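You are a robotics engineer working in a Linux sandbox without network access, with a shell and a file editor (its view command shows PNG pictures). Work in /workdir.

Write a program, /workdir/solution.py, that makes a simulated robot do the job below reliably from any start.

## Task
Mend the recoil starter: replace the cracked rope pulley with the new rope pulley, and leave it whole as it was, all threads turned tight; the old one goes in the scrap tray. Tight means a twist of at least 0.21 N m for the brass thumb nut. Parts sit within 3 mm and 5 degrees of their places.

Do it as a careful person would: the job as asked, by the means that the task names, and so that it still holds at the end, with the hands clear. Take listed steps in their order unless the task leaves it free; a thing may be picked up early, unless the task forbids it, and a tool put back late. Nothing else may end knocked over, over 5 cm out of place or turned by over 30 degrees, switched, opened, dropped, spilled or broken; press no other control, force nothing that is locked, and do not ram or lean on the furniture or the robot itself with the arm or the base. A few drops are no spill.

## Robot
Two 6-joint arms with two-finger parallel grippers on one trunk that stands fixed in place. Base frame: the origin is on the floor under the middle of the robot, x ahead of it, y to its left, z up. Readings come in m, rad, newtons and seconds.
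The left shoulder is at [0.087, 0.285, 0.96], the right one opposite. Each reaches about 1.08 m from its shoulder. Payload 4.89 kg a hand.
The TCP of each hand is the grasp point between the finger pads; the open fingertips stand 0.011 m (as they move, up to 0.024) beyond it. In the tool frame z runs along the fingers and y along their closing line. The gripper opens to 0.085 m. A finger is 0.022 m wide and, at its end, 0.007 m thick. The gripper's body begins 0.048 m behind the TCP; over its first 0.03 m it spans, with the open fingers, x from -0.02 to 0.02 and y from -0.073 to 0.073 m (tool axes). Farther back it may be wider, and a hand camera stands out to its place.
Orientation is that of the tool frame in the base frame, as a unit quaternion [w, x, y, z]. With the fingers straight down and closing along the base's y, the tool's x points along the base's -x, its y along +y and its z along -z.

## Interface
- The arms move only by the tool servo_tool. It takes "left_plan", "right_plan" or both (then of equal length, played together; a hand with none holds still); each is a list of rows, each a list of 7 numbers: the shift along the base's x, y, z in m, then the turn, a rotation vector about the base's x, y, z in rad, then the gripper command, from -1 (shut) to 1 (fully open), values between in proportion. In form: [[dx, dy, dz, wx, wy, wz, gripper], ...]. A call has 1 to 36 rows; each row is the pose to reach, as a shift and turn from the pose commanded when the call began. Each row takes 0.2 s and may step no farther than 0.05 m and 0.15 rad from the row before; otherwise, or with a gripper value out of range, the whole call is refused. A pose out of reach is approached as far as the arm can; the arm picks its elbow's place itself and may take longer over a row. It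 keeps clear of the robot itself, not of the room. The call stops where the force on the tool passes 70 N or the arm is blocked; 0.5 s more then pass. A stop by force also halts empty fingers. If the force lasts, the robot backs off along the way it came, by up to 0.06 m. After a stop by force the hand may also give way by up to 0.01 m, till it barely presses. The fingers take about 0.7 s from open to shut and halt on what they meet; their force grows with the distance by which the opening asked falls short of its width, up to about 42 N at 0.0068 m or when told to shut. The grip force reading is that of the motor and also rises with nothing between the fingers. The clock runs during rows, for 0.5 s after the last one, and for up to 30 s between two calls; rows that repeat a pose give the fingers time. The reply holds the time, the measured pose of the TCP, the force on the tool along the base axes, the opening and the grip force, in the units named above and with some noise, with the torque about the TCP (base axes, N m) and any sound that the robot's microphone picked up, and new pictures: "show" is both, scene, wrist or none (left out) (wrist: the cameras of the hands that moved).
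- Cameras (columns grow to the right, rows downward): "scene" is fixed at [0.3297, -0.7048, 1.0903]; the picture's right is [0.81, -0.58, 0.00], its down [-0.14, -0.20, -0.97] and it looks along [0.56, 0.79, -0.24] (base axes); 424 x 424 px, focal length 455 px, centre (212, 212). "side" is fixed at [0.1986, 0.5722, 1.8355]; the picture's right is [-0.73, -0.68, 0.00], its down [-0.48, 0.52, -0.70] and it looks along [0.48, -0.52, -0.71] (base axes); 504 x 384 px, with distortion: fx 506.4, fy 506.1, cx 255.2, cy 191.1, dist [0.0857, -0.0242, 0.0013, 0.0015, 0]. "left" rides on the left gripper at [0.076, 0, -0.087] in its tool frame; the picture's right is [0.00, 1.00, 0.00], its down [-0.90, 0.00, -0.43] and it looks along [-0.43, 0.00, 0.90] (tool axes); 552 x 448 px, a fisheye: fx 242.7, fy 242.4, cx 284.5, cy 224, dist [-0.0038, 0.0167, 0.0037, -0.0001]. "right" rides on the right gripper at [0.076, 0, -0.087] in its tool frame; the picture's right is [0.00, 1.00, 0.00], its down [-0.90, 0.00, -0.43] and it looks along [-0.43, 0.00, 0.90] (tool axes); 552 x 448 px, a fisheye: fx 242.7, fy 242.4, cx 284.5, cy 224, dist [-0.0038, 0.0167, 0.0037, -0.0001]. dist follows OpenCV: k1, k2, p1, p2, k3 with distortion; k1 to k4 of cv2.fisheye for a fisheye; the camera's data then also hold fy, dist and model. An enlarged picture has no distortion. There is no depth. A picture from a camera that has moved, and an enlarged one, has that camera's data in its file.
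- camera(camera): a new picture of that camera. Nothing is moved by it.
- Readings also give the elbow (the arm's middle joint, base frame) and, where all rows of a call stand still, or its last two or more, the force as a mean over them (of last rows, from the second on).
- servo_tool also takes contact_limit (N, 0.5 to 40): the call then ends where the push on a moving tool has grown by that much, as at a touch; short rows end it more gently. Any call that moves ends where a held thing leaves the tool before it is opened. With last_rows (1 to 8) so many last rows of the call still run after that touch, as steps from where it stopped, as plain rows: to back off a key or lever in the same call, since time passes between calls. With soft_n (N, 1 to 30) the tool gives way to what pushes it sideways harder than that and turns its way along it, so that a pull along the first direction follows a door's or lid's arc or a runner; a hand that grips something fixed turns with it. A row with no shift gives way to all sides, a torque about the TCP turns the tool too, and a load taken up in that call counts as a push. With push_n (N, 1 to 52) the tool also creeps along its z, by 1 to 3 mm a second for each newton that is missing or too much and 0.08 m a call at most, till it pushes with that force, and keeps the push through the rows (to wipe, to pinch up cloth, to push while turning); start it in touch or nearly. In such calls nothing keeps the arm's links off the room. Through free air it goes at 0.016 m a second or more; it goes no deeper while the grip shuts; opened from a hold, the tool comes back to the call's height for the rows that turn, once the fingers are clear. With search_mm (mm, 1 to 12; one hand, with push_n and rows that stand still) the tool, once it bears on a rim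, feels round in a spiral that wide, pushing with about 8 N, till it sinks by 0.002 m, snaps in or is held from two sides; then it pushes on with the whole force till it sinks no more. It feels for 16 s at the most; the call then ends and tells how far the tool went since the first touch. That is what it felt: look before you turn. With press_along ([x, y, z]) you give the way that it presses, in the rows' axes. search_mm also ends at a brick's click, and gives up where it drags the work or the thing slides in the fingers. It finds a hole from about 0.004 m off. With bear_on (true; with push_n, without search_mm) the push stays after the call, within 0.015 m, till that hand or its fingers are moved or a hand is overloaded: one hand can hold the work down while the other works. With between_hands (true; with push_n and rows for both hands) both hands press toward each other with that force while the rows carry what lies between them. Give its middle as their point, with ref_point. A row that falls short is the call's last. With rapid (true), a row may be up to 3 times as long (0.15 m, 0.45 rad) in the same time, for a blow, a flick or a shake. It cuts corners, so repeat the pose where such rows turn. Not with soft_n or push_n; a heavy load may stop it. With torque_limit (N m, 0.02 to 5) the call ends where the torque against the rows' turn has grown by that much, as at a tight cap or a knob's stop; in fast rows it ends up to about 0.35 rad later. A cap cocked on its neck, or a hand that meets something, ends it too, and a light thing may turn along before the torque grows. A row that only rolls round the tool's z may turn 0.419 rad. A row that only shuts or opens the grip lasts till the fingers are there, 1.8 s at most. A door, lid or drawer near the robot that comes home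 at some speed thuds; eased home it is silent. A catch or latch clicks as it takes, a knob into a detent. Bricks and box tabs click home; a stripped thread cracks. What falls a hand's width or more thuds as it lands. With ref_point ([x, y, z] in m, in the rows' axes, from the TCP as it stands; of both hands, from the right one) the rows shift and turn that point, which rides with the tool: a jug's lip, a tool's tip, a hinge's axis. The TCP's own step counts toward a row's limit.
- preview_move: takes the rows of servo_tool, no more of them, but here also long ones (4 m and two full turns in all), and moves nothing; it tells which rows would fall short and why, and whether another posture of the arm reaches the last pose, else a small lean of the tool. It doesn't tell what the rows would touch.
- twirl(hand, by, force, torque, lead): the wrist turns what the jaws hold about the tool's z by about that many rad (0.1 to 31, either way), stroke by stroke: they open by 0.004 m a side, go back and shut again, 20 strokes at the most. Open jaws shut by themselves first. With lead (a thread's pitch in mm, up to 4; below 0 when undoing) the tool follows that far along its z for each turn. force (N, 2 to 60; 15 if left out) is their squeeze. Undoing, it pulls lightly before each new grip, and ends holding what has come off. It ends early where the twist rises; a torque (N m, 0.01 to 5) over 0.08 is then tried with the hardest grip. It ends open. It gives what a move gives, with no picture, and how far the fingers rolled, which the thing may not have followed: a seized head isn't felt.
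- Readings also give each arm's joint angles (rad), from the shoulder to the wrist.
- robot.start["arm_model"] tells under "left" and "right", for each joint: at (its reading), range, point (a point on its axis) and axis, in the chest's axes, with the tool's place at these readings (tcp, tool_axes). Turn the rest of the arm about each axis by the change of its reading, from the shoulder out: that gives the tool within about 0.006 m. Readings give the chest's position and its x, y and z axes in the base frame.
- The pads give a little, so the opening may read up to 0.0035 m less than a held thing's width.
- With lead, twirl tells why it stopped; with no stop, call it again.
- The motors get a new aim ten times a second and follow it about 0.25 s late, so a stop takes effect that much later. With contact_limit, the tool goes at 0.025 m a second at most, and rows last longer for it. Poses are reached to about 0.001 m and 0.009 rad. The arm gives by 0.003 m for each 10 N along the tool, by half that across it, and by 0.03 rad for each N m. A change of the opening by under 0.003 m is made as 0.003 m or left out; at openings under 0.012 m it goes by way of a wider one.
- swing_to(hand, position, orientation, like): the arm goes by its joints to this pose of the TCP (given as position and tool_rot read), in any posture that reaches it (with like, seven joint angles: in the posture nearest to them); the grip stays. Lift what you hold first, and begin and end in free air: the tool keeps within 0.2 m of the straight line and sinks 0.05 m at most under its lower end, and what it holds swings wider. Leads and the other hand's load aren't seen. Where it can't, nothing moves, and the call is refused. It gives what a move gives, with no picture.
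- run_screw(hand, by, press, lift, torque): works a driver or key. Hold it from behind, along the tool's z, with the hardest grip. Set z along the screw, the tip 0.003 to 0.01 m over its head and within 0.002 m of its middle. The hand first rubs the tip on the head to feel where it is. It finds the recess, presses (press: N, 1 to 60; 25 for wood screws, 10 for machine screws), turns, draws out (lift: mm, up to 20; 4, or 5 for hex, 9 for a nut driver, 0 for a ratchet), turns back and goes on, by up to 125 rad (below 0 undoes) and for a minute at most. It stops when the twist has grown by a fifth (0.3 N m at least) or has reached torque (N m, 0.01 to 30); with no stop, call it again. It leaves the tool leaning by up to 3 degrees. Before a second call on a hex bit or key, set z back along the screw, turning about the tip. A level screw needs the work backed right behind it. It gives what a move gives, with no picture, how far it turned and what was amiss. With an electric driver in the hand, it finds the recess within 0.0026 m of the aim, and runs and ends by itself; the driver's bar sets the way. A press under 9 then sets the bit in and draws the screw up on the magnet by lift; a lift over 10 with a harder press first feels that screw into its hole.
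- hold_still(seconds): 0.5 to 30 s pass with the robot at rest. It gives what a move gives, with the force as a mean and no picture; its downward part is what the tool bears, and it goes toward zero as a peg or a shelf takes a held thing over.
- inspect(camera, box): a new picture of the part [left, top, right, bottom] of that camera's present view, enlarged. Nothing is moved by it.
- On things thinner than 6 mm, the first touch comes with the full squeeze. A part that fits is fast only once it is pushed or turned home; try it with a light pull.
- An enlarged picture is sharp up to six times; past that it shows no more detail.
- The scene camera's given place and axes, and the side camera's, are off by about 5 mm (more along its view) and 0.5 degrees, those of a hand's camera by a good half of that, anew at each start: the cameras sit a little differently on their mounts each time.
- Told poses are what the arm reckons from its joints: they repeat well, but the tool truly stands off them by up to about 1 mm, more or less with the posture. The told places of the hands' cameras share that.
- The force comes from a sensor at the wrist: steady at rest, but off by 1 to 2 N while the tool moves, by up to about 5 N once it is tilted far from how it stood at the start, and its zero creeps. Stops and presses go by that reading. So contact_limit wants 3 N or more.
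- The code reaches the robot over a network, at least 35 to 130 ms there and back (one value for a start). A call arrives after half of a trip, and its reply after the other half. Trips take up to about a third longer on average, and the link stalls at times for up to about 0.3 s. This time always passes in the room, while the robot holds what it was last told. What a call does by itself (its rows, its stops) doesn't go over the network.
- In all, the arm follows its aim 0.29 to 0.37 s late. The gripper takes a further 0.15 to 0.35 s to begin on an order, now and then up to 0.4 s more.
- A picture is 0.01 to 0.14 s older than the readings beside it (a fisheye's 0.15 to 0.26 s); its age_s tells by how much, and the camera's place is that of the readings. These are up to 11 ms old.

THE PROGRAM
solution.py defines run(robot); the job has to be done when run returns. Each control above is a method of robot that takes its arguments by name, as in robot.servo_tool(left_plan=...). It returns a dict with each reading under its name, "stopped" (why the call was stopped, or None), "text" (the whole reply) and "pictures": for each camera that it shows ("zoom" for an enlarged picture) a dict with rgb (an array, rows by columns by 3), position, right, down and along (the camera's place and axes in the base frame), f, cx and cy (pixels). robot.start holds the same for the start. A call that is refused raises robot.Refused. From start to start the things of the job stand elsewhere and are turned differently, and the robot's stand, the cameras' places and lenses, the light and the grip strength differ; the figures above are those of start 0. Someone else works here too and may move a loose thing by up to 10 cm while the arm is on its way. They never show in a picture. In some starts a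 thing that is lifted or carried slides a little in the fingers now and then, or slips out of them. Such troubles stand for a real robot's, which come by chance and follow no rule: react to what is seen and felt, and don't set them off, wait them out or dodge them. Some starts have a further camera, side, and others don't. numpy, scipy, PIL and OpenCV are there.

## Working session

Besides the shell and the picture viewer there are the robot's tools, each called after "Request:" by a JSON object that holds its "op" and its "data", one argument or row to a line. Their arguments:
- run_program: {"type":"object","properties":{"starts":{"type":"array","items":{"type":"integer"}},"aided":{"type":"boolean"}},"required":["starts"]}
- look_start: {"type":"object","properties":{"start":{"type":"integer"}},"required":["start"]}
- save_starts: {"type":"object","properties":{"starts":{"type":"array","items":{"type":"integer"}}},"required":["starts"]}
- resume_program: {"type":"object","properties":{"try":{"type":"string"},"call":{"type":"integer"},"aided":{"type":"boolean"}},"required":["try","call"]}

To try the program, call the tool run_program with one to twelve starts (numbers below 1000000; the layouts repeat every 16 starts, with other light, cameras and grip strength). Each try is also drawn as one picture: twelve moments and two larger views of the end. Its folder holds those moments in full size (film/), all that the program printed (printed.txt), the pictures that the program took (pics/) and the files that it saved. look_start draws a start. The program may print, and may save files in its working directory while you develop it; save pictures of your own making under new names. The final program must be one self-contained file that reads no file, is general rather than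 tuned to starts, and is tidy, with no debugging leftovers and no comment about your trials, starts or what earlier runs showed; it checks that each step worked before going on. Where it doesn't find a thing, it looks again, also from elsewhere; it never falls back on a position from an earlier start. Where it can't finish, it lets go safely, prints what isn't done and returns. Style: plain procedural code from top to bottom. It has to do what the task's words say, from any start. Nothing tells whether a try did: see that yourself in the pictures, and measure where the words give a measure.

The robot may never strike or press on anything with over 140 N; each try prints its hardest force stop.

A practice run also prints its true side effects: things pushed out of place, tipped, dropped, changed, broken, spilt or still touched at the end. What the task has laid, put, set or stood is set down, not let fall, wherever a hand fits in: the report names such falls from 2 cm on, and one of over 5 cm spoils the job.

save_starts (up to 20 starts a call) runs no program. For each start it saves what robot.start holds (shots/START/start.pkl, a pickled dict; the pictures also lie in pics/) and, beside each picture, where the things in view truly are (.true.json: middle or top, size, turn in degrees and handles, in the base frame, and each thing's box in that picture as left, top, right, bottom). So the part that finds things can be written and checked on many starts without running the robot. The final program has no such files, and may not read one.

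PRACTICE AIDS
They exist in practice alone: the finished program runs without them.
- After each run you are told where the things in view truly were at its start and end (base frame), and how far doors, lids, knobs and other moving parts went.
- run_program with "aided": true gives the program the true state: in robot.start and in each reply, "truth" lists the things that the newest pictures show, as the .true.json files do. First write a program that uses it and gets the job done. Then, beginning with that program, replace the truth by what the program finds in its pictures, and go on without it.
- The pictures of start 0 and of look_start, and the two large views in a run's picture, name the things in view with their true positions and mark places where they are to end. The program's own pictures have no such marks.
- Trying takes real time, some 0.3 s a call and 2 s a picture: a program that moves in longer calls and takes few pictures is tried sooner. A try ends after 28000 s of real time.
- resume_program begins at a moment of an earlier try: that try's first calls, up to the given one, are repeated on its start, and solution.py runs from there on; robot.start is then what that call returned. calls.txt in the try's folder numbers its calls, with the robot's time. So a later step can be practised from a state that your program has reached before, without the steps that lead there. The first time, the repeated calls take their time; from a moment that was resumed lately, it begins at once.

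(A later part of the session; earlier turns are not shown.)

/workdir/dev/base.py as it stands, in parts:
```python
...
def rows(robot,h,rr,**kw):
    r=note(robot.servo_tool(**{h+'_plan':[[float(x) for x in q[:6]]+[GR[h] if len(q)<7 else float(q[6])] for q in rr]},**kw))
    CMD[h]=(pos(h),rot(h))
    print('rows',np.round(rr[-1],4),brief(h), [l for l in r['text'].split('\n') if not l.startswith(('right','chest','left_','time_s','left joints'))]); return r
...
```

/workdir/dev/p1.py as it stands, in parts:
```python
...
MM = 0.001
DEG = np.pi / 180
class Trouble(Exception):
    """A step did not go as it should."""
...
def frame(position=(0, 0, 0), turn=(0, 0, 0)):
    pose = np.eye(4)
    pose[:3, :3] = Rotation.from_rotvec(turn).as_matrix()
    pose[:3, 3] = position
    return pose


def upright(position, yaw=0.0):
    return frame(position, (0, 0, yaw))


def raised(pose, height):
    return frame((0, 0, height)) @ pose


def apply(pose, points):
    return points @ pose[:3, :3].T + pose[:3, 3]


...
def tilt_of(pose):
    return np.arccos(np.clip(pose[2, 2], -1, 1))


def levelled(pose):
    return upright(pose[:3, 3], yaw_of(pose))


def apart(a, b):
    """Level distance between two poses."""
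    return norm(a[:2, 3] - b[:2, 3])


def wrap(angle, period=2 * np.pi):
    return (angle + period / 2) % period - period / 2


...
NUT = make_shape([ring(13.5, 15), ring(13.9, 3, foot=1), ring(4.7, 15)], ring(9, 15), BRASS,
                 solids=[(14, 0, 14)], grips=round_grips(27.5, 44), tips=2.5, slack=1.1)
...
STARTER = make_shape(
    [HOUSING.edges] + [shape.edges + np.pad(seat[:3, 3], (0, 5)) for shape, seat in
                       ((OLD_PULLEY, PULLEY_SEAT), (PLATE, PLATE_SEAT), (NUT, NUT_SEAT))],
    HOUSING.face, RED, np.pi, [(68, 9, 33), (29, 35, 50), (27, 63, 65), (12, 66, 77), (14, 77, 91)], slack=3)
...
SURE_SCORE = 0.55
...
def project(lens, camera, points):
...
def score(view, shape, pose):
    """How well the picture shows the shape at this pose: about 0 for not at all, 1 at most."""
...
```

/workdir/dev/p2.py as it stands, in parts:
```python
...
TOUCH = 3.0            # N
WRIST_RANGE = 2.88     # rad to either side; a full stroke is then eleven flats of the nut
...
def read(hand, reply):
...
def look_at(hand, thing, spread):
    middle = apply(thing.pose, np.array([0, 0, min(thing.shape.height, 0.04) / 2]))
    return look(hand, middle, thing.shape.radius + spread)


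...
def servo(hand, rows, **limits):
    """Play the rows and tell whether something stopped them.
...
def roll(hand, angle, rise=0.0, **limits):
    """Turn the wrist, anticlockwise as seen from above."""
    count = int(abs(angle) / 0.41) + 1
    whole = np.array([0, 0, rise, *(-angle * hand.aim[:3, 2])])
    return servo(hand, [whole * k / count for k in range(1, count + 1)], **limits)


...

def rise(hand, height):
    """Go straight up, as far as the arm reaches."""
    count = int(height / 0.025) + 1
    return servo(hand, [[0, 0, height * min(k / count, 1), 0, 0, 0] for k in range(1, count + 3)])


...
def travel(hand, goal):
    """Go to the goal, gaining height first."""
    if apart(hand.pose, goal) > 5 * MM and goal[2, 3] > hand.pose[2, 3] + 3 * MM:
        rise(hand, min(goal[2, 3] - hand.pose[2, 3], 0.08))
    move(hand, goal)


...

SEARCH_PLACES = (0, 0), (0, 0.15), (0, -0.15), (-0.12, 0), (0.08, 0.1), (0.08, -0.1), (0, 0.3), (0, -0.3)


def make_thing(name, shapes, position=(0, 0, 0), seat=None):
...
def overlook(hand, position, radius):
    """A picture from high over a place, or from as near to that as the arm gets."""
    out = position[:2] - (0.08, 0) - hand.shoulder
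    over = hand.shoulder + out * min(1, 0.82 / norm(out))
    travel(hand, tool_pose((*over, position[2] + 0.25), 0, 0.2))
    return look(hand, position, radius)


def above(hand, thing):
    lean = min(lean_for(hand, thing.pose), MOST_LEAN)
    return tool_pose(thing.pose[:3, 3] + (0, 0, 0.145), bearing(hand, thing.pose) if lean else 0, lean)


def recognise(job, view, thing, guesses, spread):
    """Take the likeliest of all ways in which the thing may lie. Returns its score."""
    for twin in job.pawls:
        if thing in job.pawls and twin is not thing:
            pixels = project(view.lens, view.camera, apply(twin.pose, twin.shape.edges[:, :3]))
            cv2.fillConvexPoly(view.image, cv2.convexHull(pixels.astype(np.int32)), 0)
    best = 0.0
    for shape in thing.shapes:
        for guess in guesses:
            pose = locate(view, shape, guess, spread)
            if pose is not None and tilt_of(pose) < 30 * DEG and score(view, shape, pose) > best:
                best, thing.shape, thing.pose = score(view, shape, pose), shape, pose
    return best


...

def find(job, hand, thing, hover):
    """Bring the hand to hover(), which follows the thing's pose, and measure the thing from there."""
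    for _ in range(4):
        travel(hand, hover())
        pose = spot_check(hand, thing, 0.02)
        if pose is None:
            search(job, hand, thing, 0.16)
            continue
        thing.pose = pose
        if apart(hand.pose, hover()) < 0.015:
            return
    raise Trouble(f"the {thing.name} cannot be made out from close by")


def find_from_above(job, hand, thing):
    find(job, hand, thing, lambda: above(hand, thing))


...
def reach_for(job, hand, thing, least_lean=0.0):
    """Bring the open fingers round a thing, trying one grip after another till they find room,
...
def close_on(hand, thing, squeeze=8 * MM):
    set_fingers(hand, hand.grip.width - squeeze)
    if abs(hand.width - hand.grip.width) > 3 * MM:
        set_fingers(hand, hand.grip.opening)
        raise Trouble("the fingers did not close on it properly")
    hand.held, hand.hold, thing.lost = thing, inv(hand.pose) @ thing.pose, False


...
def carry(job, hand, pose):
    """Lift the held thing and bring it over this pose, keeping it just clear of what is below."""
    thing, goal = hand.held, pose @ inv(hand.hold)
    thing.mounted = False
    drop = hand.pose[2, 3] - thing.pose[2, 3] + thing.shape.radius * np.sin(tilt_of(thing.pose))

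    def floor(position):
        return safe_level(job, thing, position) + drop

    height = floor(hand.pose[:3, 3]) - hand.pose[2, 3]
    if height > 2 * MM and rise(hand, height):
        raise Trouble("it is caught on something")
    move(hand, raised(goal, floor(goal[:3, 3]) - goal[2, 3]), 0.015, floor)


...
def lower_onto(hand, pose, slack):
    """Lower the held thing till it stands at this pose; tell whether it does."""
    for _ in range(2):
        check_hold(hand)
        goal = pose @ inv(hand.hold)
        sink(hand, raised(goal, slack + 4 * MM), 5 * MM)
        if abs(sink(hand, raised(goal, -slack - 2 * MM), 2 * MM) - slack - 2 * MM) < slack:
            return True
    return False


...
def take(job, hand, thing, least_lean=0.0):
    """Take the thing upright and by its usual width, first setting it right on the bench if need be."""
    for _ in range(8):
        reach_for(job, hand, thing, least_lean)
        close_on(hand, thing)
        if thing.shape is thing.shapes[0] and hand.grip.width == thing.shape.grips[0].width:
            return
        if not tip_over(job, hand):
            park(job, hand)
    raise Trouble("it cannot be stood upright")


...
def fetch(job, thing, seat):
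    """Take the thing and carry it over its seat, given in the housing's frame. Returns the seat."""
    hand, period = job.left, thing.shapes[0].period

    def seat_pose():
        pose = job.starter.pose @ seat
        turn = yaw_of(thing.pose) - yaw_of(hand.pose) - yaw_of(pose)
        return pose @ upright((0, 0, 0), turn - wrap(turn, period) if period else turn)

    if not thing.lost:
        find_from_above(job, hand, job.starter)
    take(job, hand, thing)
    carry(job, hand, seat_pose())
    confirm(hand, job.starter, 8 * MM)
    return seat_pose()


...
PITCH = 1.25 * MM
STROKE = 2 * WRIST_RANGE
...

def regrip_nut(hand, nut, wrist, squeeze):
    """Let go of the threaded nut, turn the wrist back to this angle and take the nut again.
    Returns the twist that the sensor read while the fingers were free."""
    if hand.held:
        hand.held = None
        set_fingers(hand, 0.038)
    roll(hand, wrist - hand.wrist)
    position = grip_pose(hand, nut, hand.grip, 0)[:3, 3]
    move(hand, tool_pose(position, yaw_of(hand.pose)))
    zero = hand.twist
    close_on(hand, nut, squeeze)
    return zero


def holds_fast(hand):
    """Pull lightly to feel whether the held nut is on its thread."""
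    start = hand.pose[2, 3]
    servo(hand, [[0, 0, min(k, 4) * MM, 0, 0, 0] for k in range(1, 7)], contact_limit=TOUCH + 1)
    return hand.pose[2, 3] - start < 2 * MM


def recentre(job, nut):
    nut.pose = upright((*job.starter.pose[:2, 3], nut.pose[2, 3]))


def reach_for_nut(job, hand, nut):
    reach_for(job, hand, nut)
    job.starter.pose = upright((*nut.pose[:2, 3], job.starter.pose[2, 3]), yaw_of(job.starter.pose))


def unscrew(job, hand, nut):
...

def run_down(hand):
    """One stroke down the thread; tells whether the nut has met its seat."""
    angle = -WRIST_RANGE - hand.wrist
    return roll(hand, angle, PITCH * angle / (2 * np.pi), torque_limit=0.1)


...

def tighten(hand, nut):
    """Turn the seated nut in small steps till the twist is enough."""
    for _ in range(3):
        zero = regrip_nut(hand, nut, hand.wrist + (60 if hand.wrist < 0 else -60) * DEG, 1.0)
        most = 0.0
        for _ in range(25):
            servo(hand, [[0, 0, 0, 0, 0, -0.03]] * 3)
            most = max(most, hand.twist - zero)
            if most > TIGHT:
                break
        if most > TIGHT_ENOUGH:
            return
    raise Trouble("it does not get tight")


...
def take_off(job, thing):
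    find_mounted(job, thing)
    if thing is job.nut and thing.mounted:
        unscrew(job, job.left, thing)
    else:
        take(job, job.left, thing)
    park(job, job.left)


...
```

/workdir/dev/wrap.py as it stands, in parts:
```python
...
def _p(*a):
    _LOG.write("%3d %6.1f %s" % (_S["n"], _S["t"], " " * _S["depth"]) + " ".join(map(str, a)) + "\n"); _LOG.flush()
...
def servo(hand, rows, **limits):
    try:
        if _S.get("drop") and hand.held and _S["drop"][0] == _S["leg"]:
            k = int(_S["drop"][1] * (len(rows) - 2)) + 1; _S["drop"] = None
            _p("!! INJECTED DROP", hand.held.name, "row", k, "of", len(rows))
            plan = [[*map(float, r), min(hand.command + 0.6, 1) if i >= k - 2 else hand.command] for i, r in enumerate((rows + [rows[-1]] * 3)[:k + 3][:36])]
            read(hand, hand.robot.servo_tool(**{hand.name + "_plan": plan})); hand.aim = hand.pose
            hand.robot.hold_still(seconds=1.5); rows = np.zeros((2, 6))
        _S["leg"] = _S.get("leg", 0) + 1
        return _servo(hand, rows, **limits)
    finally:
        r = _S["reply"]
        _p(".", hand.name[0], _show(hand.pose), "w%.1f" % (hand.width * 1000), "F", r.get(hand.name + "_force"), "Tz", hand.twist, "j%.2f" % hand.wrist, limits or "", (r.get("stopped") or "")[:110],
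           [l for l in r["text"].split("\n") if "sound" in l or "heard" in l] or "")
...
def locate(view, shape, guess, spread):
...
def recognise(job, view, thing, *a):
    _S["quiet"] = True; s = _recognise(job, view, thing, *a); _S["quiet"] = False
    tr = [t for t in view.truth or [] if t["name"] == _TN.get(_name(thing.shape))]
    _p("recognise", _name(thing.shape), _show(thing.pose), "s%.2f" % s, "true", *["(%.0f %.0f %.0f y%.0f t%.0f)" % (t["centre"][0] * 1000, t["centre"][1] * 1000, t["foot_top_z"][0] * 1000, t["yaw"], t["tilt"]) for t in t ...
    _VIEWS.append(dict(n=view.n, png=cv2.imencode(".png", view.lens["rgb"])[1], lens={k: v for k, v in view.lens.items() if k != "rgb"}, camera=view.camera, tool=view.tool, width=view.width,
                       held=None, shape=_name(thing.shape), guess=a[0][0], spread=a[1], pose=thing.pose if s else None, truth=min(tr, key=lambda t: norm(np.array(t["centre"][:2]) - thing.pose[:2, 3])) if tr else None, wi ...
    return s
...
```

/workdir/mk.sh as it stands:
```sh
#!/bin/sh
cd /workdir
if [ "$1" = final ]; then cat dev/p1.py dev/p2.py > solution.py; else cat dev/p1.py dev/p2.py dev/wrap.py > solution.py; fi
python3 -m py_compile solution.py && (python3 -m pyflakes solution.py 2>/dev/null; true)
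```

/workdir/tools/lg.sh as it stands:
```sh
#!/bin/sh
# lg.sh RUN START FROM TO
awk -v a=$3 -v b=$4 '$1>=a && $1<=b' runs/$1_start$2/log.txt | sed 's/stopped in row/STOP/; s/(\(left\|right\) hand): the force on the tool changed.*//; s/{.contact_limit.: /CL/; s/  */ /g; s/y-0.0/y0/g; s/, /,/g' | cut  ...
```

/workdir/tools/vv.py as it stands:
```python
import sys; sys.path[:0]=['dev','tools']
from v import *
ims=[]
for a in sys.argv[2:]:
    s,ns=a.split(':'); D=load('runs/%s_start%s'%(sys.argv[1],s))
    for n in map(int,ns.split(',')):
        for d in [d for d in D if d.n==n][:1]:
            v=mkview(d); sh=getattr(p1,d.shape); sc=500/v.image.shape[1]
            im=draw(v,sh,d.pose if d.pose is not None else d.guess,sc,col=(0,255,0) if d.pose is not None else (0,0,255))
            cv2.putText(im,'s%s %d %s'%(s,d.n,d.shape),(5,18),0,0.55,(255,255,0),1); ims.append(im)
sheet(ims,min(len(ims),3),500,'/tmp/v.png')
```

Request:
{"op": "run_program", "data": {
  "starts": [16,21,25,28],
  "aided": true
}}

```text
start 16: the program ran to its end; ended at 487 s after 236 calls; force stops 29, the hardest at 94 N; side effects: rs base was pushed out of place; picture: runs/022_start16/film.png
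truly, at the start (base frame, m): new rope pulley middle [0.928, -0.298, 0.766], turned -67.0 degrees; pawl middle [0.864, 0.126, 0.802], turned 28.0 degrees; pawl middle [0.846, 0.154, 0.802], turned -152.0 degrees; friction plate middle [0.855, 0.14, 0.816], turned -90.0 degrees; brass thumb nut middle [0.855, 0.14, 0.83], turned -90.0 degrees; cracked rope pulley middle [0.855, 0.14, 0.786], turned -90.0 degrees; scrap top [0.806, -0.07, 0.75], turned 59.0 degrees; scrap tray middle [0.806, -0.07, 0.759], turned 59.0 degrees; starter board middle [0.855, -0.06, 0.743], turned -90.0 degrees; starter housing middle [0.855, 0.14, 0.789], turned -90.0 degrees
truly, at the end (base frame, m): new rope pulley middle [0.928, -0.297, 0.766], turned -68.0 degrees; pawl middle [0.831, 0.272, 0.8], turned 10.0 degrees; pawl middle [0.823, 0.304, 0.799], turned -170.0 degrees; friction plate middle [0.827, 0.288, 0.813], turned -117.0 degrees; brass thumb nut middle [0.827, 0.289, 0.835], turned -16.0 degrees; cracked rope pulley middle [0.827, 0.287, 0.783], turned -111.0 degrees; scrap top [0.806, -0.069, 0.75], turned 59.0 degrees
Trying to take off the thumb nut: it slipped out of the fingers.
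Trying to take off the thumb nut: the left hand cannot get there.
Trying to set it down: the left hand cannot get there.
Trying to set it down: the left hand cannot get there.
Trying to set it down: the left hand cannot get there.
Trying to take off the thumb nut: the left hand cannot get there.
Trying to set it down: the left hand cannot get there.
Trying to set it down: the left hand cannot get there.
Trying to set it down: the left hand cannot get there.
Trying to take off the thumb nut: the left hand cannot get there.
Trying to set it down: the left hand cannot get there.
Trying to set it down: the left hand cannot get there.
Trying to set it down: the left hand cannot get there.
Trying to take off the thumb nut: the left hand cannot get there.
Trying to set it down: the left hand cannot get there.
Trying to set it down: the left hand cannot get there.
Trying to set it down: the left hand cannot get there.
Trying to take off the thumb nut: the left hand cannot get there.
Trying to set it down: the left hand cannot get there.
Trying to set it down: the left hand cannot get there.
Trying to set it down: the left hand cannot get there.
Trying to take off the thumb nut: the left hand cannot get there.
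Trying to set it down: the left hand cannot get there.
Trying to set it down: the left hand cannot get there.
Trying to set it down: the left hand cannot get there.
Trying to take off the thumb nut: the left hand cannot get there.
Trying to set it down: the left hand cannot get there.
Trying to set it down: the left hand cannot get there.
Trying to set it down: the left hand cannot get there.
Not done: take off the thumb nut; take off the friction plate; take off the near pawl; take off the far pawl; lay the cracked pulley in the tray; fit the new pulley; fit the near pawl; fit the far pawl; fit the friction plate; fit and tighten the thumb nut

start 21: the program ran to its end; ended at 499 s after 240 calls; force stops 32, the hardest at 93 N; side effects: rs base was pushed out of place; picture: runs/022_start21/film.png
truly, at the start (base frame, m): new rope pulley middle [0.959, -0.152, 0.766], turned -162.0 degrees; pawl middle [0.914, 0.226, 0.802], turned 28.0 degrees; pawl middle [0.896, 0.254, 0.802], turned -152.0 degrees; friction plate middle [0.905, 0.24, 0.816], turned -90.0 degrees; brass thumb nut middle [0.905, 0.24, 0.83], turned -90.0 degrees; cracked rope pulley middle [0.905, 0.24, 0.786], turned -90.0 degrees; scrap top [0.848, 0.048, 0.75], turned -12.0 degrees; starter housing middle [0.905, 0.24, 0.789], turned -90.0 degrees; scrap tray middle [0.848, 0.048, 0.759], turned -12.0 degrees; starter board middle [0.905, 0.04, 0.743], turned -90.0 degrees
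truly, at the end (base frame, m): new rope pulley middle [0.959, -0.151, 0.766], turned -162.0 degrees; pawl middle [0.869, 0.376, 0.8], turned 5.0 degrees; friction plate middle [0.866, 0.392, 0.813], turned -126.0 degrees; brass thumb nut middle [0.865, 0.392, 0.835], turned -15.0 degrees; cracked rope pulley middle [0.866, 0.391, 0.783], turned -115.0 degrees; scrap top [0.849, 0.049, 0.75], turned -12.0 degrees
Trying to take off the thumb nut: the left hand cannot get there.
Trying to set it down: the left hand cannot get there.
Trying to set it down: the left hand cannot get there.
Trying to set it down: the left hand cannot get there.
Trying to take off the thumb nut: the left hand cannot get there.
Trying to set it down: the left hand cannot get there.
Trying to set it down: the left hand cannot get there.
Trying to set it down: the left hand cannot get there.
Trying to take off the thumb nut: the left hand cannot get there.
Trying to set it down: the left hand cannot get there.
Trying to set it down: the left hand cannot get there.
Trying to set it down: the left hand cannot get there.
Trying to take off the thumb nut: the left hand cannot get there.
Trying to set it down: the left hand cannot get there.
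Trying to set it down: the left hand cannot get there.
Trying to set it down: the left hand cannot get there.
Trying to take off the thumb nut: the left hand cannot get there.
Trying to set it down: the left hand cannot get there.
Trying to set it down: the left hand cannot get there.
Trying to set it down: the left hand cannot get there.
Trying to take off the thumb nut: the left hand cannot get there.
Trying to set it down: the left hand cannot get there.
Trying to set it down: the left hand cannot get there.
Trying to set it down: the left hand cannot get there.
Trying to take off the thumb nut: the left hand cannot get there.
Trying to set it down: the left hand cannot get there.
Trying to set it down: the left hand cannot get there.
Trying to set it down: the left hand cannot get there.
Trying to take off the thumb nut: the left hand cannot get there.
Trying to set it down: the left hand cannot get there.
Trying to set it down: the left hand cannot get there.
Trying to set it down: the left hand cannot get there.
Not done: take off the thumb nut; take off the friction plate; take off the near pawl; take off the far pawl; lay the cracked pulley in the tray; fit the new pulley; fit the near pawl; fit the far pawl; fit the friction plate; fit and tighten the thumb nut

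start 25: the program ran to its end; ended at 345 s after 137 calls; force stops 0; side effects: none; picture: runs/022_start25/film.png
truly, at the start (base frame, m): new rope pulley middle [0.82, -0.293, 0.766], turned -119.0 degrees; pawl middle [0.864, 0.126, 0.802], turned 28.0 degrees; pawl middle [0.846, 0.154, 0.802], turned -152.0 degrees; friction plate middle [0.855, 0.14, 0.816], turned -90.0 degrees; brass thumb nut middle [0.855, 0.14, 0.83], turned -90.0 degrees; cracked rope pulley middle [0.855, 0.14, 0.786], turned -90.0 degrees; scrap top [0.779, -0.093, 0.75], turned -99.0 degrees; scrap tray middle [0.779, -0.093, 0.759], turned -99.0 degrees; starter housing middle [0.855, 0.14, 0.789], turned -90.0 degrees
truly, at the end (base frame, m): new rope pulley middle [0.82, -0.293, 0.766], turned -119.0 degrees; pawl middle [0.864, 0.126, 0.802], turned 28.0 degrees; pawl middle [0.846, 0.154, 0.802], turned -152.0 degrees; friction plate middle [0.855, 0.14, 0.816], turned -90.0 degrees; brass thumb nut middle [0.855, 0.14, 0.838], turned 53.0 degrees; cracked rope pulley middle [0.855, 0.14, 0.786], turned -90.0 degrees; scrap top [0.779, -0.093, 0.75], turned -99.0 degrees
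Trying to take off the thumb nut: it slipped out of the fingers.
Trying to take off the thumb nut: the left hand cannot get there.
Trying to take off the thumb nut: the left hand cannot get there.
Trying to take off the thumb nut: the left hand cannot get there.
Trying to take off the thumb nut: the left hand cannot get there.
Trying to take off the thumb nut: the left hand cannot get there.
Trying to take off the thumb nut: the left hand cannot get there.
Trying to take off the thumb nut: the left hand cannot get there.
Not done: take off the thumb nut; take off the friction plate; take off the near pawl; take off the far pawl; lay the cracked pulley in the tray; fit the new pulley; fit the near pawl; fit the far pawl; fit the friction plate; fit and tighten the thumb nut

start 28: the program ran to its end; ended at 492 s after 240 calls; force stops 32, the hardest at 88 N; side effects: rs base was pushed out of place; picture: runs/022_start28/film.png
truly, at the start (base frame, m): new rope pulley middle [0.775, -0.293, 0.766], turned 93.0 degrees; pawl middle [0.864, 0.126, 0.802], turned 28.0 degrees; pawl middle [0.846, 0.154, 0.802], turned -152.0 degrees; friction plate middle [0.855, 0.14, 0.816], turned -90.0 degrees; brass thumb nut middle [0.855, 0.14, 0.83], turned -90.0 degrees; cracked rope pulley middle [0.855, 0.14, 0.786], turned -90.0 degrees; scrap top [0.816, -0.094, 0.75], turned -126.0 degrees; scrap tray middle [0.816, -0.094, 0.759], turned -126.0 degrees; starter board middle [0.855, -0.06, 0.743], turned -90.0 degrees
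truly, at the end (base frame, m): new rope pulley middle [0.775, -0.292, 0.766], turned 93.0 degrees; pawl middle [0.837, 0.275, 0.8], turned 20.0 degrees; pawl middle [0.823, 0.306, 0.799], turned -166.0 degrees; friction plate middle [0.831, 0.29, 0.813], turned -102.0 degrees; brass thumb nut middle [0.83, 0.29, 0.835], turned -17.0 degrees; cracked rope pulley middle [0.83, 0.289, 0.783], turned -99.0 degrees; scrap top [0.816, -0.093, 0.75], turned -126.0 degrees
Trying to take off the thumb nut: the left hand cannot get there.
Trying to set it down: the left hand cannot get there.
Trying to set it down: the left hand cannot get there.
Trying to set it down: the left hand cannot get there.
Trying to take off the thumb nut: the left hand cannot get there.
Trying to set it down: the left hand cannot get there.
Trying to set it down: the left hand cannot get there.
Trying to set it down: the left hand cannot get there.
Trying to take off the thumb nut: the left hand cannot get there.
Trying to set it down: the left hand cannot get there.
Trying to set it down: the left hand cannot get there.
Trying to set it down: the left hand cannot get there.
Trying to take off the thumb nut: the left hand cannot get there.
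Trying to set it down: the left hand cannot get there.
Trying to set it down: the left hand cannot get there.
Trying to set it down: the left hand cannot get there.
Trying to take off the thumb nut: the left hand cannot get there.
Trying to set it down: the left hand cannot get there.
Trying to set it down: the left hand cannot get there.
Trying to set it down: the left hand cannot get there.
Trying to take off the thumb nut: the left hand cannot get there.
Trying to set it down: the left hand cannot get there.
Trying to set it down: the left hand cannot get there.
Trying to set it down: the left hand cannot get there.
Trying to take off the thumb nut: the left hand cannot get there.
Trying to set it down: the left hand cannot get there.
Trying to set it down: the left hand cannot get there.
Trying to set it down: the left hand cannot get there.
Trying to take off the thumb nut: the left hand cannot get there.
Trying to set it down: the left hand cannot get there.
Trying to set it down: the left hand cannot get there.
Trying to set it down: the left hand cannot get there.
Not done: take off the thumb nut; take off the friction plate; take off the near pawl; take off the far pawl; lay the cracked pulley in the tray; fit the new pulley; fit the near pawl; fit the far pawl; fit the friction plate; fit and tighten the thumb nut
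```

```bash
cd /workdir && tools/lg.sh 022 21 30 200 150 | sed -n '1,45p'; echo ======; tools/lg.sh 022 25 60 100 170 | grep -A28 INJECT
```

```text
 30 51.4 recognise TRAY (849.3 49.0 745.5 y-11.5 t0.0) s0.97 true (848 48 746 y-12 t0)
 30 51.4 > search right new pulley 
 31 53.1 . r (846.2 48.6 930.2 y30.7 t3.4) w85.3 F [0.0,-0.1,-0.3] Tz 0.0 j0.15 
 32 55.7 . r (769.8 -149.8 995.3 y0.3 t11.4) w85.3 F [0.1,-0.2,0.1] Tz 0.01 j-0.19 
 33 55.7 recognise NEW_PULLEY (960.5 -152.3 745.5 y-72.1 t0.0) s0.66 true (959 -152 746 y-162 t0)
 34 64.7 . r (960.7 -152.1 890.3 y16.4 t9.5) w85.3 F [-0.1,-0.2,-0.2] Tz 0.0 j0.14 
 35 64.7 recognise NEW_PULLEY (957.3 -152.1 749.9 y-71.7 t0.0) s0.87 true (959 -152 746 y-162 t0)
 36 66.7 . r (959.4 -152.0 950.8 y16.4 t9.7) w85.3 F [0.0,0.3,-0.3] Tz -0.01 j0.14 
 37 71.1 . r (509.8 -419.9 1050.2 y0.3 t0.4) w85.3 F [0.3,0.3,0.1] Tz -0.01 j0.31 
 37 71.1 > persist take off the thumb nut thumb nut
 38 75.0 . l (905.6 240.3 890.3 y-0.1 t0.2) w0.0 F [-0.4,0.5,-0.5] Tz 0.01 j0.05 
 39 75.0 locate HOUSING guess (905.9 240.4 745.5 y0.0 t0.0) -> (905.9 240.6 745.5 y0.3 t0.0) s0.93 true (905 240 746 y-90 t0)
 39 75.0 > reach_for left thumb nut
 40 76.7 . l (905.9 240.7 909.4 y-0.1 t0.2) w0.0 F [-0.1,0.1,-0.7] Tz 0.01 j0.05 
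 41 76.7 locate NUT guess (905.9 240.6 822.5 y0.3 t0.0) -> (905.8 240.4 822.5 y0.3 t0.0) s0.80 true (905 240 823 y-90 t0)
 42 79.4 . l (905.9 240.6 909.3 y-0.1 t0.2) w43.7 F [-0.1,-0.1,-0.8] Tz 0.01 j0.05 
 43 80.7 . l (905.8 240.4 893.8 y-0.1 t0.2) w43.7 F [0.0,-0.2,0.2] Tz 0.0 j0.05 
 44 83.6 . l (905.8 240.5 848.6 y-0.1 t0.2) w43.7 F [-0.1,0.2,0.5] Tz 0.02 j0.05 CL3.0} 
 45 83.6 locate NUT guess (905.8 240.4 822.5 y0.3 t0.0) -> (905.9 240.4 822.5 y0.3 t0.0) s0.74 true (905 240 823 y-90 t0)
 46 85.2 . l (905.9 240.5 848.6 y-0.1 t0.3) w43.7 F [0.0,0.0,0.5] Tz 0.0 j0.05 
 47 87.5 . l (905.8 240.3 848.7 y-167.9 t0.2) w43.7 F [0.3,0.1,0.0] Tz 0.01 j-2.88 
 48 88.9 . l (905.8 240.3 848.9 y-167.7 t0.2) w43.7 F [0.1,-0.2,0.0] Tz 0.02 j-2.87 
 48 88.9 > close_on left thumb nut 
 49 91.2 . l (905.9 240.0 849.0 y-167.7 t0.2) w27.3 F [0.5,0.0,0.1] Tz 0.04 j-2.87 
 50 94.9 . l (905.8 239.9 850.1 y162.2 t0.3) w27.3 F [-0.3,-2.6,-2.2] Tz -0.03 j2.88 
 51 96.5 . l (905.8 239.9 850.1 y162.4 t0.2) w27.3 F [-0.6,-0.6,-0.9] Tz 0.02 j2.89 CL4.0} STOP 5 
 52 98.0 . l (905.8 239.9 850.1 y162.4 t0.2) w38.5 F [-0.3,0.1,-0.1] Tz -0.01 j2.89 
 53 101.7 . l (905.9 239.8 850.5 y-168.1 t0.0) w38.5 F [-0.3,0.0,0.2] Tz 0.01 j-2.88 
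 54 103.0 . l (905.7 239.8 850.1 y-167.9 t0.1) w38.5 F [-0.5,-0.2,0.0] Tz 0.02 j-2.88 
 54 103.0 > close_on left thumb nut 
 55 105.4 . l (905.8 240.1 850.2 y-168.4 t0.2) w27.3 F [-0.3,-0.4,0.1] Tz 0.02 j-2.88 
 56 109.1 . l (906.0 239.9 851.3 y161.9 t0.3) w27.3 F [0.5,-2.4,-2.1] Tz -0.04 j2.88 
 57 110.5 . l (906.0 239.9 851.3 y161.8 t0.3) w27.3 F [-1.0,-0.6,-1.7] Tz 0.02 j2.88 CL4.0} STOP 4 
 58 112.0 . l (906.0 239.9 851.3 y161.8 t0.3) w38.5 F [-0.3,0.0,-0.3] Tz -0.02 j2.88 
 59 115.8 . l (905.8 240.3 851.6 y-168.1 t0.3) w38.5 F [-0.1,0.0,0.0] Tz 0.01 j-2.88 
 60 117.2 . l (905.7 240.3 851.5 y-168.1 t0.3) w38.5 F [-0.1,0.2,0.0] Tz 0.02 j-2.88 
 60 117.2 > close_on left thumb nut 
 61 119.5 . l (905.8 240.2 851.6 y-168.1 t0.3) w27.3 F [0.3,-2.9,-0.1] Tz 0.05 j-2.88 
 62 123.2 . l (905.9 240.2 853.1 y162.3 t0.2) w27.3 F [-0.2,-2.9,-0.9] Tz -0.01 j2.89 
 63 124.7 . l (905.9 240.2 853.1 y162.5 t0.2) w27.3 F [-1.0,-0.7,-0.9] Tz 0.03 j2.89 CL4.0} STOP 4 
 64 126.2 . l (905.8 241.1 852.9 y162.1 t0.2) w38.5 F [-0.4,-0.3,-0.8] Tz -0.01 j2.88 
 65 129.9 . l (905.8 240.6 853.0 y-167.9 t0.5) w38.5 F [0.1,0.0,-0.3] Tz 0.02 j-2.88 
 66 131.2 . l (905.7 240.6 852.9 y-168.3 t0.3) w38.5 F [0.2,0.1,-0.2] Tz 0.01 j-2.88 
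 66 131.2 > close_on left thumb nut 
 67 133.6 . l (905.6 240.2 853.0 y-168.3 t0.1) w27.3 F [0.3,-2.7,-0.1] Tz 0.04 j-2.88 
======
 88 177.8 !! INJECTED DROP thumb nut row 2 of 7
 91 183.1 . l (855.0 140.9 869.2 y44.3 t0.3) w19.9 F [-1.6,0.3,5.7] Tz -0.03 j0.95 
 91 183.1 ! TROUBLE carry it slipped out of the fingers
 91 183.1 ! TROUBLE park it slipped out of the fingers
 91 183.1 > free_hand left
 92 185.1 . l (854.9 140.9 869.2 y44.3 t0.3) w40.0 F [0.1,0.5,0.4] Tz -0.03 j0.95 
 93 186.4 . l (854.7 140.9 872.2 y44.3 t0.3) w40.0 F [-0.2,0.3,0.4] Tz -0.02 j0.95 
 93 186.4 > free_hand right
 93 186.4 > take left thumb nut
 93 186.4 > reach_for left thumb nut 
 93 186.4 > search left thumb nut 
 94 188.4 . l (854.9 140.9 952.3 y44.3 t0.3) w40.0 F [-0.4,0.2,0.8] Tz -0.04 j0.95 
 95 190.7 . l (775.4 140.1 995.7 y-0.1 t11.4) w40.0 F [0.0,-0.6,0.3] Tz 0.01 j0.20 
 96 190.7 recognise NUT (1010.4 134.1 811.7 y-140.4 t8.4) s0.89 true (855 140 830 y53 t0)
 97 206.2 . l (1010.3 133.8 956.7 y-16.9 t23.8) w40.0 F [-1.3,0.3,0.2] Tz 0.01 j-0.14 
 98 206.2 recognise NUT (1019.2 134.5 806.2 y-141.2 t17.9) s0.57 true (855 140 830 y53 t0)
 99 209.4 . l (1011.2 135.9 944.6 y-16.4 t22.2) w40.0 F [-1.2,-0.2,0.5] Tz 0.04 j-0.13 
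 99 209.4 ! TROUBLE reach_for the left hand cannot get there
 99 209.4 ! TROUBLE take the left hand cannot get there
 99 209.4 > free_hand left
 99 209.4 > free_hand right
 99 209.4 > take left thumb nut
 99 209.4 > reach_for left thumb nut 
 99 209.4 > search left thumb nut 
100 210.5 . l (1008.5 136.1 961.6 y-16.4 t22.6) w40.0 F [-0.7,0.6,-0.1] Tz -0.01 j-0.13 
```

```bash
cd /workdir && for s in 21 16; do grep -m1 -B7 -A5 "> carry" runs/022_start$s/log.txt | sed 's/stopped in row/STOP/; s/(\(left\|right\) hand): the force on the tool changed.*//; s/{.contact_limit.: /CL/; s/  */ /g' | cut -c1-140; echo; done; tools/lg.sh 022 25 82 88 140; for s in 019_start3 020_start9 020_start4 020_start15; do echo $s; grep -m1 -B5 "> park" runs/$s/log.txt | sed 's/stopped in row/STOP/; s/(\(left\|right\) hand): the force on the tool changed.*//; s/{.contact_limit.: /CL/; s/  */ /g' | cut -c1-140; done
```

```text
 83 171.8 . l (905.9 240.3 856.5 y-167.9 t0.3) w38.5 F [-0.2, -0.1, -0.4] Tz -0.01 j-2.88 
 84 173.1 . l (906.0 240.1 855.6 y-167.8 t0.3) w38.5 F [-0.1, -0.1, -0.4] Tz 0.01 j-2.88 
 84 173.1 > close_on left thumb nut 
 85 175.3 . l (906.0 240.3 855.7 y-167.8 t0.3) w27.3 F [-0.4, -0.3, 0.0] Tz 0.0 j-2.88 
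 86 179.0 . l (905.7 240.3 857.8 y162.1 t0.3) w27.3 F [-0.2, 0.0, -0.7] Tz -0.02 j2.88 
 87 180.9 . l (905.7 240.2 861.3 y161.9 t0.3) w27.3 F [-0.1, 0.0, -1.2] Tz -0.01 j2.88 CL4.0} 
 87 180.9 > park left
 87 180.9 > carry left 
 88 182.2 . l (905.8 240.3 866.0 y161.9 t0.3) w27.3 F [0.0, -0.1, -1.1] Tz -0.01 j2.88 
 88 182.2 !! INJECTED DROP thumb nut row 2 of 7
 91 188.1 . l (905.6 240.6 866.0 y46.4 t0.3) w28.1 F [0.0, -0.2, 0.1] Tz -0.02 j0.86 
 92 191.3 . l (875.1 375.7 832.8 y4.8 t1.6) w26.8 F [-9.0, 12.6, 6.0] Tz -0.24 j-0.03 STOP 14 (left hand): the force on the tool passed its 
 92 191.3 ! TROUBLE carry the left hand cannot get there

 83 168.2 . l (854.7 139.1 855.5 y-175.3 t0.2) w37.7 F [-0.4, -0.1, -0.3] Tz -0.02 j-2.88 
 84 169.5 . l (854.8 139.0 855.7 y-175.1 t0.2) w37.7 F [-0.7, -0.2, -0.8] Tz -0.02 j-2.88 
 84 169.5 > close_on left thumb nut 
 85 171.6 . l (854.8 139.4 855.7 y-175.0 t0.0) w27.6 F [1.7, 1.7, -0.4] Tz 0.01 j-2.88 
 86 175.3 . l (854.5 139.1 857.1 y155.0 t0.5) w27.6 F [-0.4, 0.2, -0.7] Tz -0.03 j2.88 
 87 177.2 . l (854.4 139.0 861.4 y155.0 t0.5) w27.6 F [-0.7, 0.0, -1.3] Tz -0.02 j2.88 CL4.0} 
 87 177.2 > park left
 87 177.2 > carry left 
 88 178.5 . l (854.4 139.2 866.2 y155.0 t0.5) w27.6 F [0.0, 0.3, -1.5] Tz -0.04 j2.88 
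 88 178.5 !! INJECTED DROP thumb nut row 3 of 7
 91 184.5 . l (854.2 139.2 866.1 y22.0 t0.2) w27.2 F [-0.3, 0.2, -1.0] Tz 0.03 j0.56 
 92 187.2 . l (830.5 213.7 870.1 y7.7 t3.9) w16.8 F [-0.7, 3.4, 4.9] Tz -0.05 j0.21 STOP 9 (left hand): the force on the tool passed its lim
 92 187.2 ! TROUBLE carry it slipped out of the fingers

 82 163.8 . l (855.4 140.4 855.5 y155.0 t0.3) w38.1 F [-0.2,-0.4,-0.1] Tz -0.01 j2.88 
 83 167.5 . l (855.1 141.0 855.6 y-175.2 t0.4) w38.1 F [-0.1,0.6,0.1] Tz -0.02 j-2.88 
 84 168.8 . l (855.0 141.0 855.2 y-175.3 t0.4) w38.1 F [-0.3,0.5,0.9] Tz -0.02 j-2.88 
 84 168.8 > close_on left thumb nut 
 85 170.8 . l (854.9 140.4 855.3 y-175.3 t0.5) w27.7 F [-0.2,0.3,1.0] Tz -0.03 j-2.88 
 86 174.5 . l (854.8 141.1 856.5 y154.9 t0.4) w27.7 F [-0.1,0.2,-0.4] Tz -0.03 j2.88 
 87 176.4 . l (854.5 141.1 860.4 y155.0 t0.4) w27.7 F [-0.3,0.7,-0.2] Tz -0.02 j2.88 CL4.0} 
 87 176.4 > park left
 87 176.4 > carry left 
 88 177.8 . l (854.6 141.2 866.4 y155.0 t0.4) w27.7 F [0.3,0.5,-0.5] Tz -0.03 j2.88 
 88 177.8 !! INJECTED DROP thumb nut row 2 of 7
019_start3
 75 144.3 . l (855.1 188.9 856.4 y-171.6 t0.3) w38.4 F [0.5, 1.1, 0.8] Tz -0.01 j-2.88 
 75 144.3 > close_on left thumb nut 
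 76 146.5 . l (855.1 189.0 856.5 y-171.6 t0.3) w27.3 F [0.8, 0.7, 1.1] Tz 0.0 j-2.88 
 77 150.2 . l (854.8 189.2 857.9 y158.2 t0.2) w27.3 F [0.3, 0.7, -0.4] Tz -0.02 j2.88 
 78 152.2 . l (854.9 189.2 861.8 y158.2 t0.2) w27.3 F [0.8, 0.9, -0.4] Tz -0.02 j2.88 CL4.0} 
 78 152.2 > park left
020_start9
 76 147.4 . l (854.9 140.8 855.2 y-175.2 t0.3) w37.6 F [-0.3, -0.4, 0.1] Tz 0.0 j-2.88 
 76 147.4 > close_on left thumb nut 
 77 149.8 . l (855.0 140.5 855.3 y-175.1 t0.3) w27.6 F [-0.6, -0.5, 0.1] Tz 0.0 j-2.88 
 78 153.4 . l (855.2 140.5 856.8 y154.9 t0.2) w27.6 F [-0.4, 0.1, -0.7] Tz 0.0 j2.88 
 79 155.3 . l (855.0 140.5 860.8 y154.8 t0.2) w27.6 F [-0.4, 0.1, -0.1] Tz -0.02 j2.88 CL4.0} 
 79 155.3 > park left
020_start4
 75 148.8 . l (854.8 290.5 856.7 y-164.3 t0.3) w38.3 F [0.5, 0.5, -0.7] Tz -0.01 j-2.87 
 75 148.8 > close_on left thumb nut 
 76 151.3 . l (854.8 290.2 856.7 y-164.3 t0.3) w27.3 F [0.7, -0.1, -0.3] Tz -0.02 j-2.87 
 77 155.1 . l (855.2 290.6 857.8 y165.9 t0.3) w27.3 F [0.1, 0.1, -0.9] Tz -0.02 j2.89 
 78 157.1 . l (855.2 290.4 861.9 y165.9 t0.2) w27.3 F [0.8, 1.0, -1.3] Tz -0.01 j2.89 CL4.0} 
 78 157.1 > park left
020_start15
 75 143.4 . l (905.7 139.4 856.4 y-174.8 t0.2) w38.5 F [0.1, 0.4, 0.9] Tz 0.02 j-2.88 
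 75 143.4 > close_on left thumb nut 
 76 145.7 . l (905.7 139.6 856.4 y-174.8 t0.2) w27.6 F [0.2, 0.4, 0.9] Tz 0.02 j-2.88 
 77 149.4 . l (905.7 139.3 858.1 y155.2 t0.3) w27.3 F [-0.1, -0.4, -0.2] Tz 0.01 j2.88 
 78 151.3 . l (905.9 139.4 861.5 y155.0 t0.3) w27.3 F [0.0, -0.2, -0.9] Tz 0.0 j2.88 CL4.0} 
 78 151.3 > park left
```

```bash
cd /workdir && tools/lg.sh 022 21 92 112 130 | grep " \. \|locate"; python3 tools/vv.py 022 25:96,98
```

```text
 92 191.3 . l (875.1 375.7 832.8 y4.8 t1.6) w26.8 F [-9.0,12.6,6.0] Tz -0.24 j-0.03 STOP 14 (left hand): the force on the tool pas
 93 192.9 . l (875.3 375.2 832.8 y1.7 t1.9) w26.8 F [-4.6,-4.1,5.2] Tz 0.07 j-0.09 STOP 5 (left hand): the force on the tool passe
 94 194.3 . l (875.3 375.2 832.8 y1.0 t2.0) w26.8 F [-3.4,-3.3,5.5] Tz 0.08 j-0.10 STOP 5 (left hand): the force on the tool passe
 95 195.8 . l (875.2 375.4 832.8 y0.9 t2.0) w26.8 F [-0.8,-5.1,4.2] Tz 0.09 j-0.10 STOP 5 (left hand): the force on the tool passe
 96 196.8 . l (875.2 375.4 832.8 y0.8 t2.1) w26.8 F [0.0,-2.9,0.6] Tz 0.06 j-0.10 CL3.0} STOP 2 
 97 198.3 . l (876.0 377.3 832.8 y0.8 t2.1) w40.3 F [-0.5,-0.6,0.2] Tz 0.02 j-0.11 
 98 199.9 . l (875.9 377.2 875.1 y0.8 t2.1) w40.3 F [0.1,-0.4,-0.3] Tz 0.0 j-0.11 
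 99 201.8 . l (875.9 377.2 955.0 y0.8 t2.1) w40.3 F [-0.4,0.0,-0.5] Tz -0.02 j-0.11 
100 203.5 . l (795.8 375.5 995.7 y0.1 t11.3) w40.3 F [-0.1,-0.2,-0.5] Tz -0.02 j-0.13 
102 219.7 . l (869.1 376.2 965.4 y-0.2 t0.2) w40.3 F [-0.5,-0.1,-0.1] Tz 0.0 j-0.12 
104 223.6 . l (864.3 376.7 915.9 y-0.2 t0.1) w40.3 F [0.0,-0.4,0.6] Tz 0.02 j-0.12 
105 223.6 locate NUT guess (863.7 375.9 829.7 y168.6 t0.0) -> (863.2 375.7 829.7 y168.6 t0.0) s0.74 true (864 375 827 y-12 t2)
106 225.4 . l (863.4 376.7 916.2 y-0.2 t0.1) w44.5 F [-0.2,-0.6,0.2] Tz 0.0 j-0.12 
107 226.7 . l (863.2 375.5 901.4 y-0.2 t0.1) w44.5 F [-0.1,-0.2,0.3] Tz 0.02 j-0.12 
108 229.9 . l (862.8 375.5 856.2 y0.3 t0.1) w44.5 F [-0.1,-0.4,0.3] Tz 0.03 j-0.11 CL3.0} 
109 229.9 locate NUT guess (863.2 375.7 829.7 y168.6 t0.0) -> (864.6 375.5 826.9 y168.6 t0.0) s0.62 true (864 375 827 y-12 t2)
110 231.6 . l (864.8 375.2 856.2 y0.3 t0.1) w44.5 F [-0.2,-0.2,0.3] Tz 0.0 j-0.11 
111 233.8 . l (864.8 374.8 856.4 y0.3 t0.2) w27.3 F [-0.1,-2.8,0.4] Tz 0.02 j-0.11 
112 235.9 . l (867.9 381.9 832.8 y-0.4 t1.3) w26.5 F [-1.6,-4.5,2.2] Tz 0.03 j-0.13 STOP 6 (left hand): the force on the tool pass
```

View /tmp/v.png

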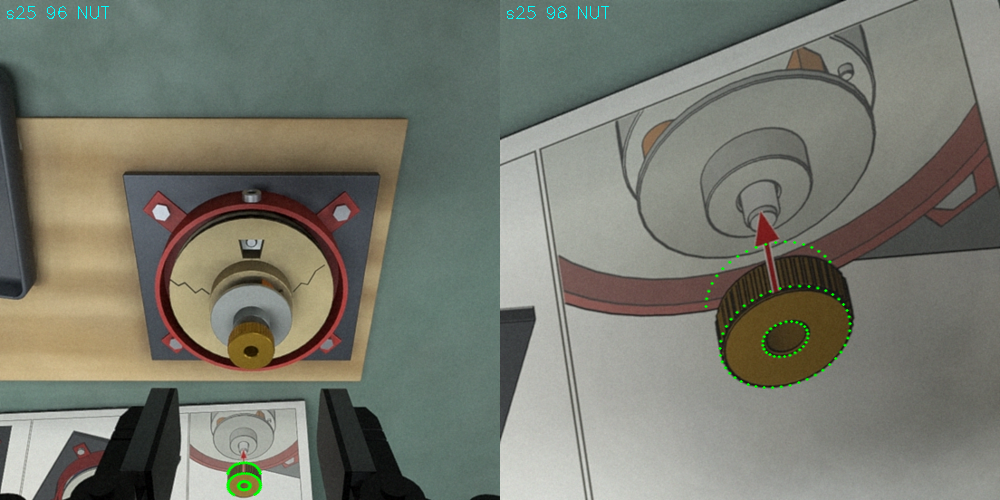

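```bash
cd /workdir && cat > tools/ed.py <<'E'
class Ed:
    def __init__(s,path): s.p=path; s.t=open(path).read()
    def rep(s,x,y):
        assert s.t.count(x)==1,(s.t.count(x),x)
        s.t=s.t.replace(x,y); return s
    def between(s,a,b,new):
        i=s.t.index(a); j=s.t.index(b,i); s.t=s.t[:i]+new+s.t[j:]; return s
    def done(s): open(s.p,'w').write(s.t)
E
python3 - <<'E'
import sys; sys.path.insert(0,'tools')
from ed import Ed
e=Ed('dev/p2.py')
e.between("def recognise(","def find(job",'''def could_rest(job, thing, pose):
    """Whether the thing can lie there, as the drawings on the leaflet cannot."""
    height = pose[2, 3] - job.starter.pose[2, 3]
    most = 0.1 if apart(pose, job.starter.pose) < 0.07 + thing.shape.radius else 0.025
    return tilt_of(pose) < 30 * DEG and (-0.025 < height < most or thing.shape is STARTER)


def recognise(job, view, thing, guesses):
    """Take the likeliest of all ways in which the thing may lie near these guesses (pose, spread).
    Returns its score."""
    for twin in job.pawls:
        if thing in job.pawls and twin is not thing:
            pixels = project(view.lens, view.camera, apply(twin.pose, twin.shape.edges[:, :3]))
            cv2.fillConvexPoly(view.image, cv2.convexHull(pixels.astype(np.int32)), 0)
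    best = 0.0
    for shape in thing.shapes:
        for guess, spread in guesses:
            pose = locate(view, shape, guess, spread)
            if pose is not None and could_rest(job, thing, pose) and score(view, shape, pose) > best:
                best, thing.shape, thing.pose = score(view, shape, pose), shape, pose
    return best


def search(job, hand, thing, spread):
    """Look widely for a thing, from one place after another, and check it from close by."""
    start = frame((*thing.pose[:2, 3], job.starter.pose[2, 3]))
    for place in SEARCH_PLACES:
        guess = frame((*place, 0)) @ start
        view = overlook(hand, guess[:3, 3], spread + 0.03)
        guess[0, 3] = min(guess[0, 3], FARTHEST - spread)
        guesses = [(guess, spread)]
        if thing.shape is STARTER:
            guesses += [(raised(guess, level), spread) for level in (0.025, -0.025, 0.05, -0.05)]
        elif thing in job.parts:
            guesses += [(raised(job.starter.pose, level), 0.06) for level in (0.03, 0.055, 0.08)]
        if recognise(job, view, thing, guesses):
            travel(hand, above(hand, thing))
            if recognise(job, look_at(hand, thing, 0.03), thing, [(levelled(thing.pose), 0.03)]) > SURE_SCORE:
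                return
    thing.pose = start
    raise Trouble(f"the {thing.name} is nowhere to be seen")


''')
e.rep("(0, 0.3), (0, -0.3)\n","(0, 0.3), (0, -0.3)\nFARTHEST = 1.06        # x up to which the hands reach\n")
e.rep('''def rise(hand, height):
    """Go straight up, as far as the arm reaches."""
    count = int(height / 0.025) + 1
    return servo(hand, [[0, 0, height * min(k / count, 1), 0, 0, 0] for k in range(1, count + 3)])''',
'''def rise(hand, height, **limits):
    """Go straight up, as far as the arm reaches."""
    count = int(height / 0.025) + 1
    return servo(hand, [[0, 0, height * min(k / count, 1), 0, 0, 0] for k in range(1, count + 3)], **limits)''')
e.rep("if height > 2 * MM and rise(hand, height):","if height > 2 * MM and rise(hand, height, contact_limit=2 * TOUCH):")
e.rep('''        reach_for(job, hand, thing, least_lean)
        close_on(hand, thing)
''','''        reach_for(job, hand, thing, least_lean)
        if thing.shape is NUT and (thing.mounted or apart(thing.pose, job.starter.pose) < 5 * MM):
            unscrew(hand, thing)
        else:
            close_on(hand, thing)
''')
e.between("def regrip_nut(","    if hand.held:",'''def regrip_nut(hand, nut, stud, wrist, squeeze):
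    """Let go of the nut on the stud, turn the wrist back to this angle and take the nut again.
    Returns the twist that the sensor read while the fingers were free."""
    nut.pose = upright((*stud[:2, 3], nut.pose[2, 3]))
''')
e.between("def recentre(","def run_down(",'''def unscrew(hand, nut):
    stud, nut.mounted = nut.pose, True
    for _ in range(12):
        regrip_nut(hand, nut, stud, -WRIST_RANGE, 8 * MM)
        roll(hand, STROKE, PITCH * STROKE / (2 * np.pi) + 0.7 * MM)
        if not holds_fast(hand):
            nut.mounted = False
            return
    raise Trouble("it does not come off")


''')
e.rep("def tighten(hand, nut):","def tighten(hand, nut, stud):")
e.rep("regrip_nut(hand, nut, hand.wrist + (60","regrip_nut(hand, nut, stud, hand.wrist + (60")
e.rep('''    if thing is job.nut and thing.mounted:
        unscrew(job, job.left, thing)
    else:
        take(job, job.left, thing)
''','''    take(job, job.left, thing)
''')
e.rep('''        reach_for_nut(job, hand, nut)
''','''        find_from_above(job, hand, job.starter)
        reach_for(job, hand, nut)
''')
e.rep('''        recentre(job, nut)
        regrip_nut(hand, nut, WRIST_RANGE''','''        regrip_nut(hand, nut, seat, WRIST_RANGE''')
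e.rep('''    recentre(job, nut)
    tighten(hand, nut)''','''    tighten(hand, nut, seat)''')
e.rep('''    for _ in range(3):
        if hand.held and not hand.held.mounted:''','''    for _ in range(2):
        if hand.held and not hand.held.mounted:''')
e.done()
e=Ed('dev/wrap.py')
e.between('        if _S.get("drop")','        _S["leg"] =','''        if _S.get("drop") and hand.held and _S["drop"][0] <= _S["leg"] and not (len(rows) and np.any(rows[-1][3:]) and not np.any(rows[-1][:3])):
            k = int(_S["drop"][1] * (len(rows) - 2)) + 1; _S["drop"] = None
            _p("!! INJECTED DROP", hand.held.name, "row", k, "of", len(rows))
            plan = [[*map(float, r), min(hand.command + 0.45, 1) if i >= k - 2 else hand.command] for i, r in enumerate((rows + [rows[-1]] * 3)[:k + 3][:36])]
            read(hand, hand.robot.servo_tool(**{hand.name + "_plan": plan})); hand.aim = hand.pose; hand.command = plan[-1][-1]
            hand.robot.hold_still(seconds=1.5); thing = hand.held; thing.pose = hand.pose @ hand.hold; hand.held, thing.lost = None, True
            raise Trouble("dropped for the test")
''')
e.rep("guess=a[0][0], spread=a[1],","guess=a[0][0][0], spread=a[0][0][1],")
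e.done()
E
./mk.sh
```

```text
(no output)
```

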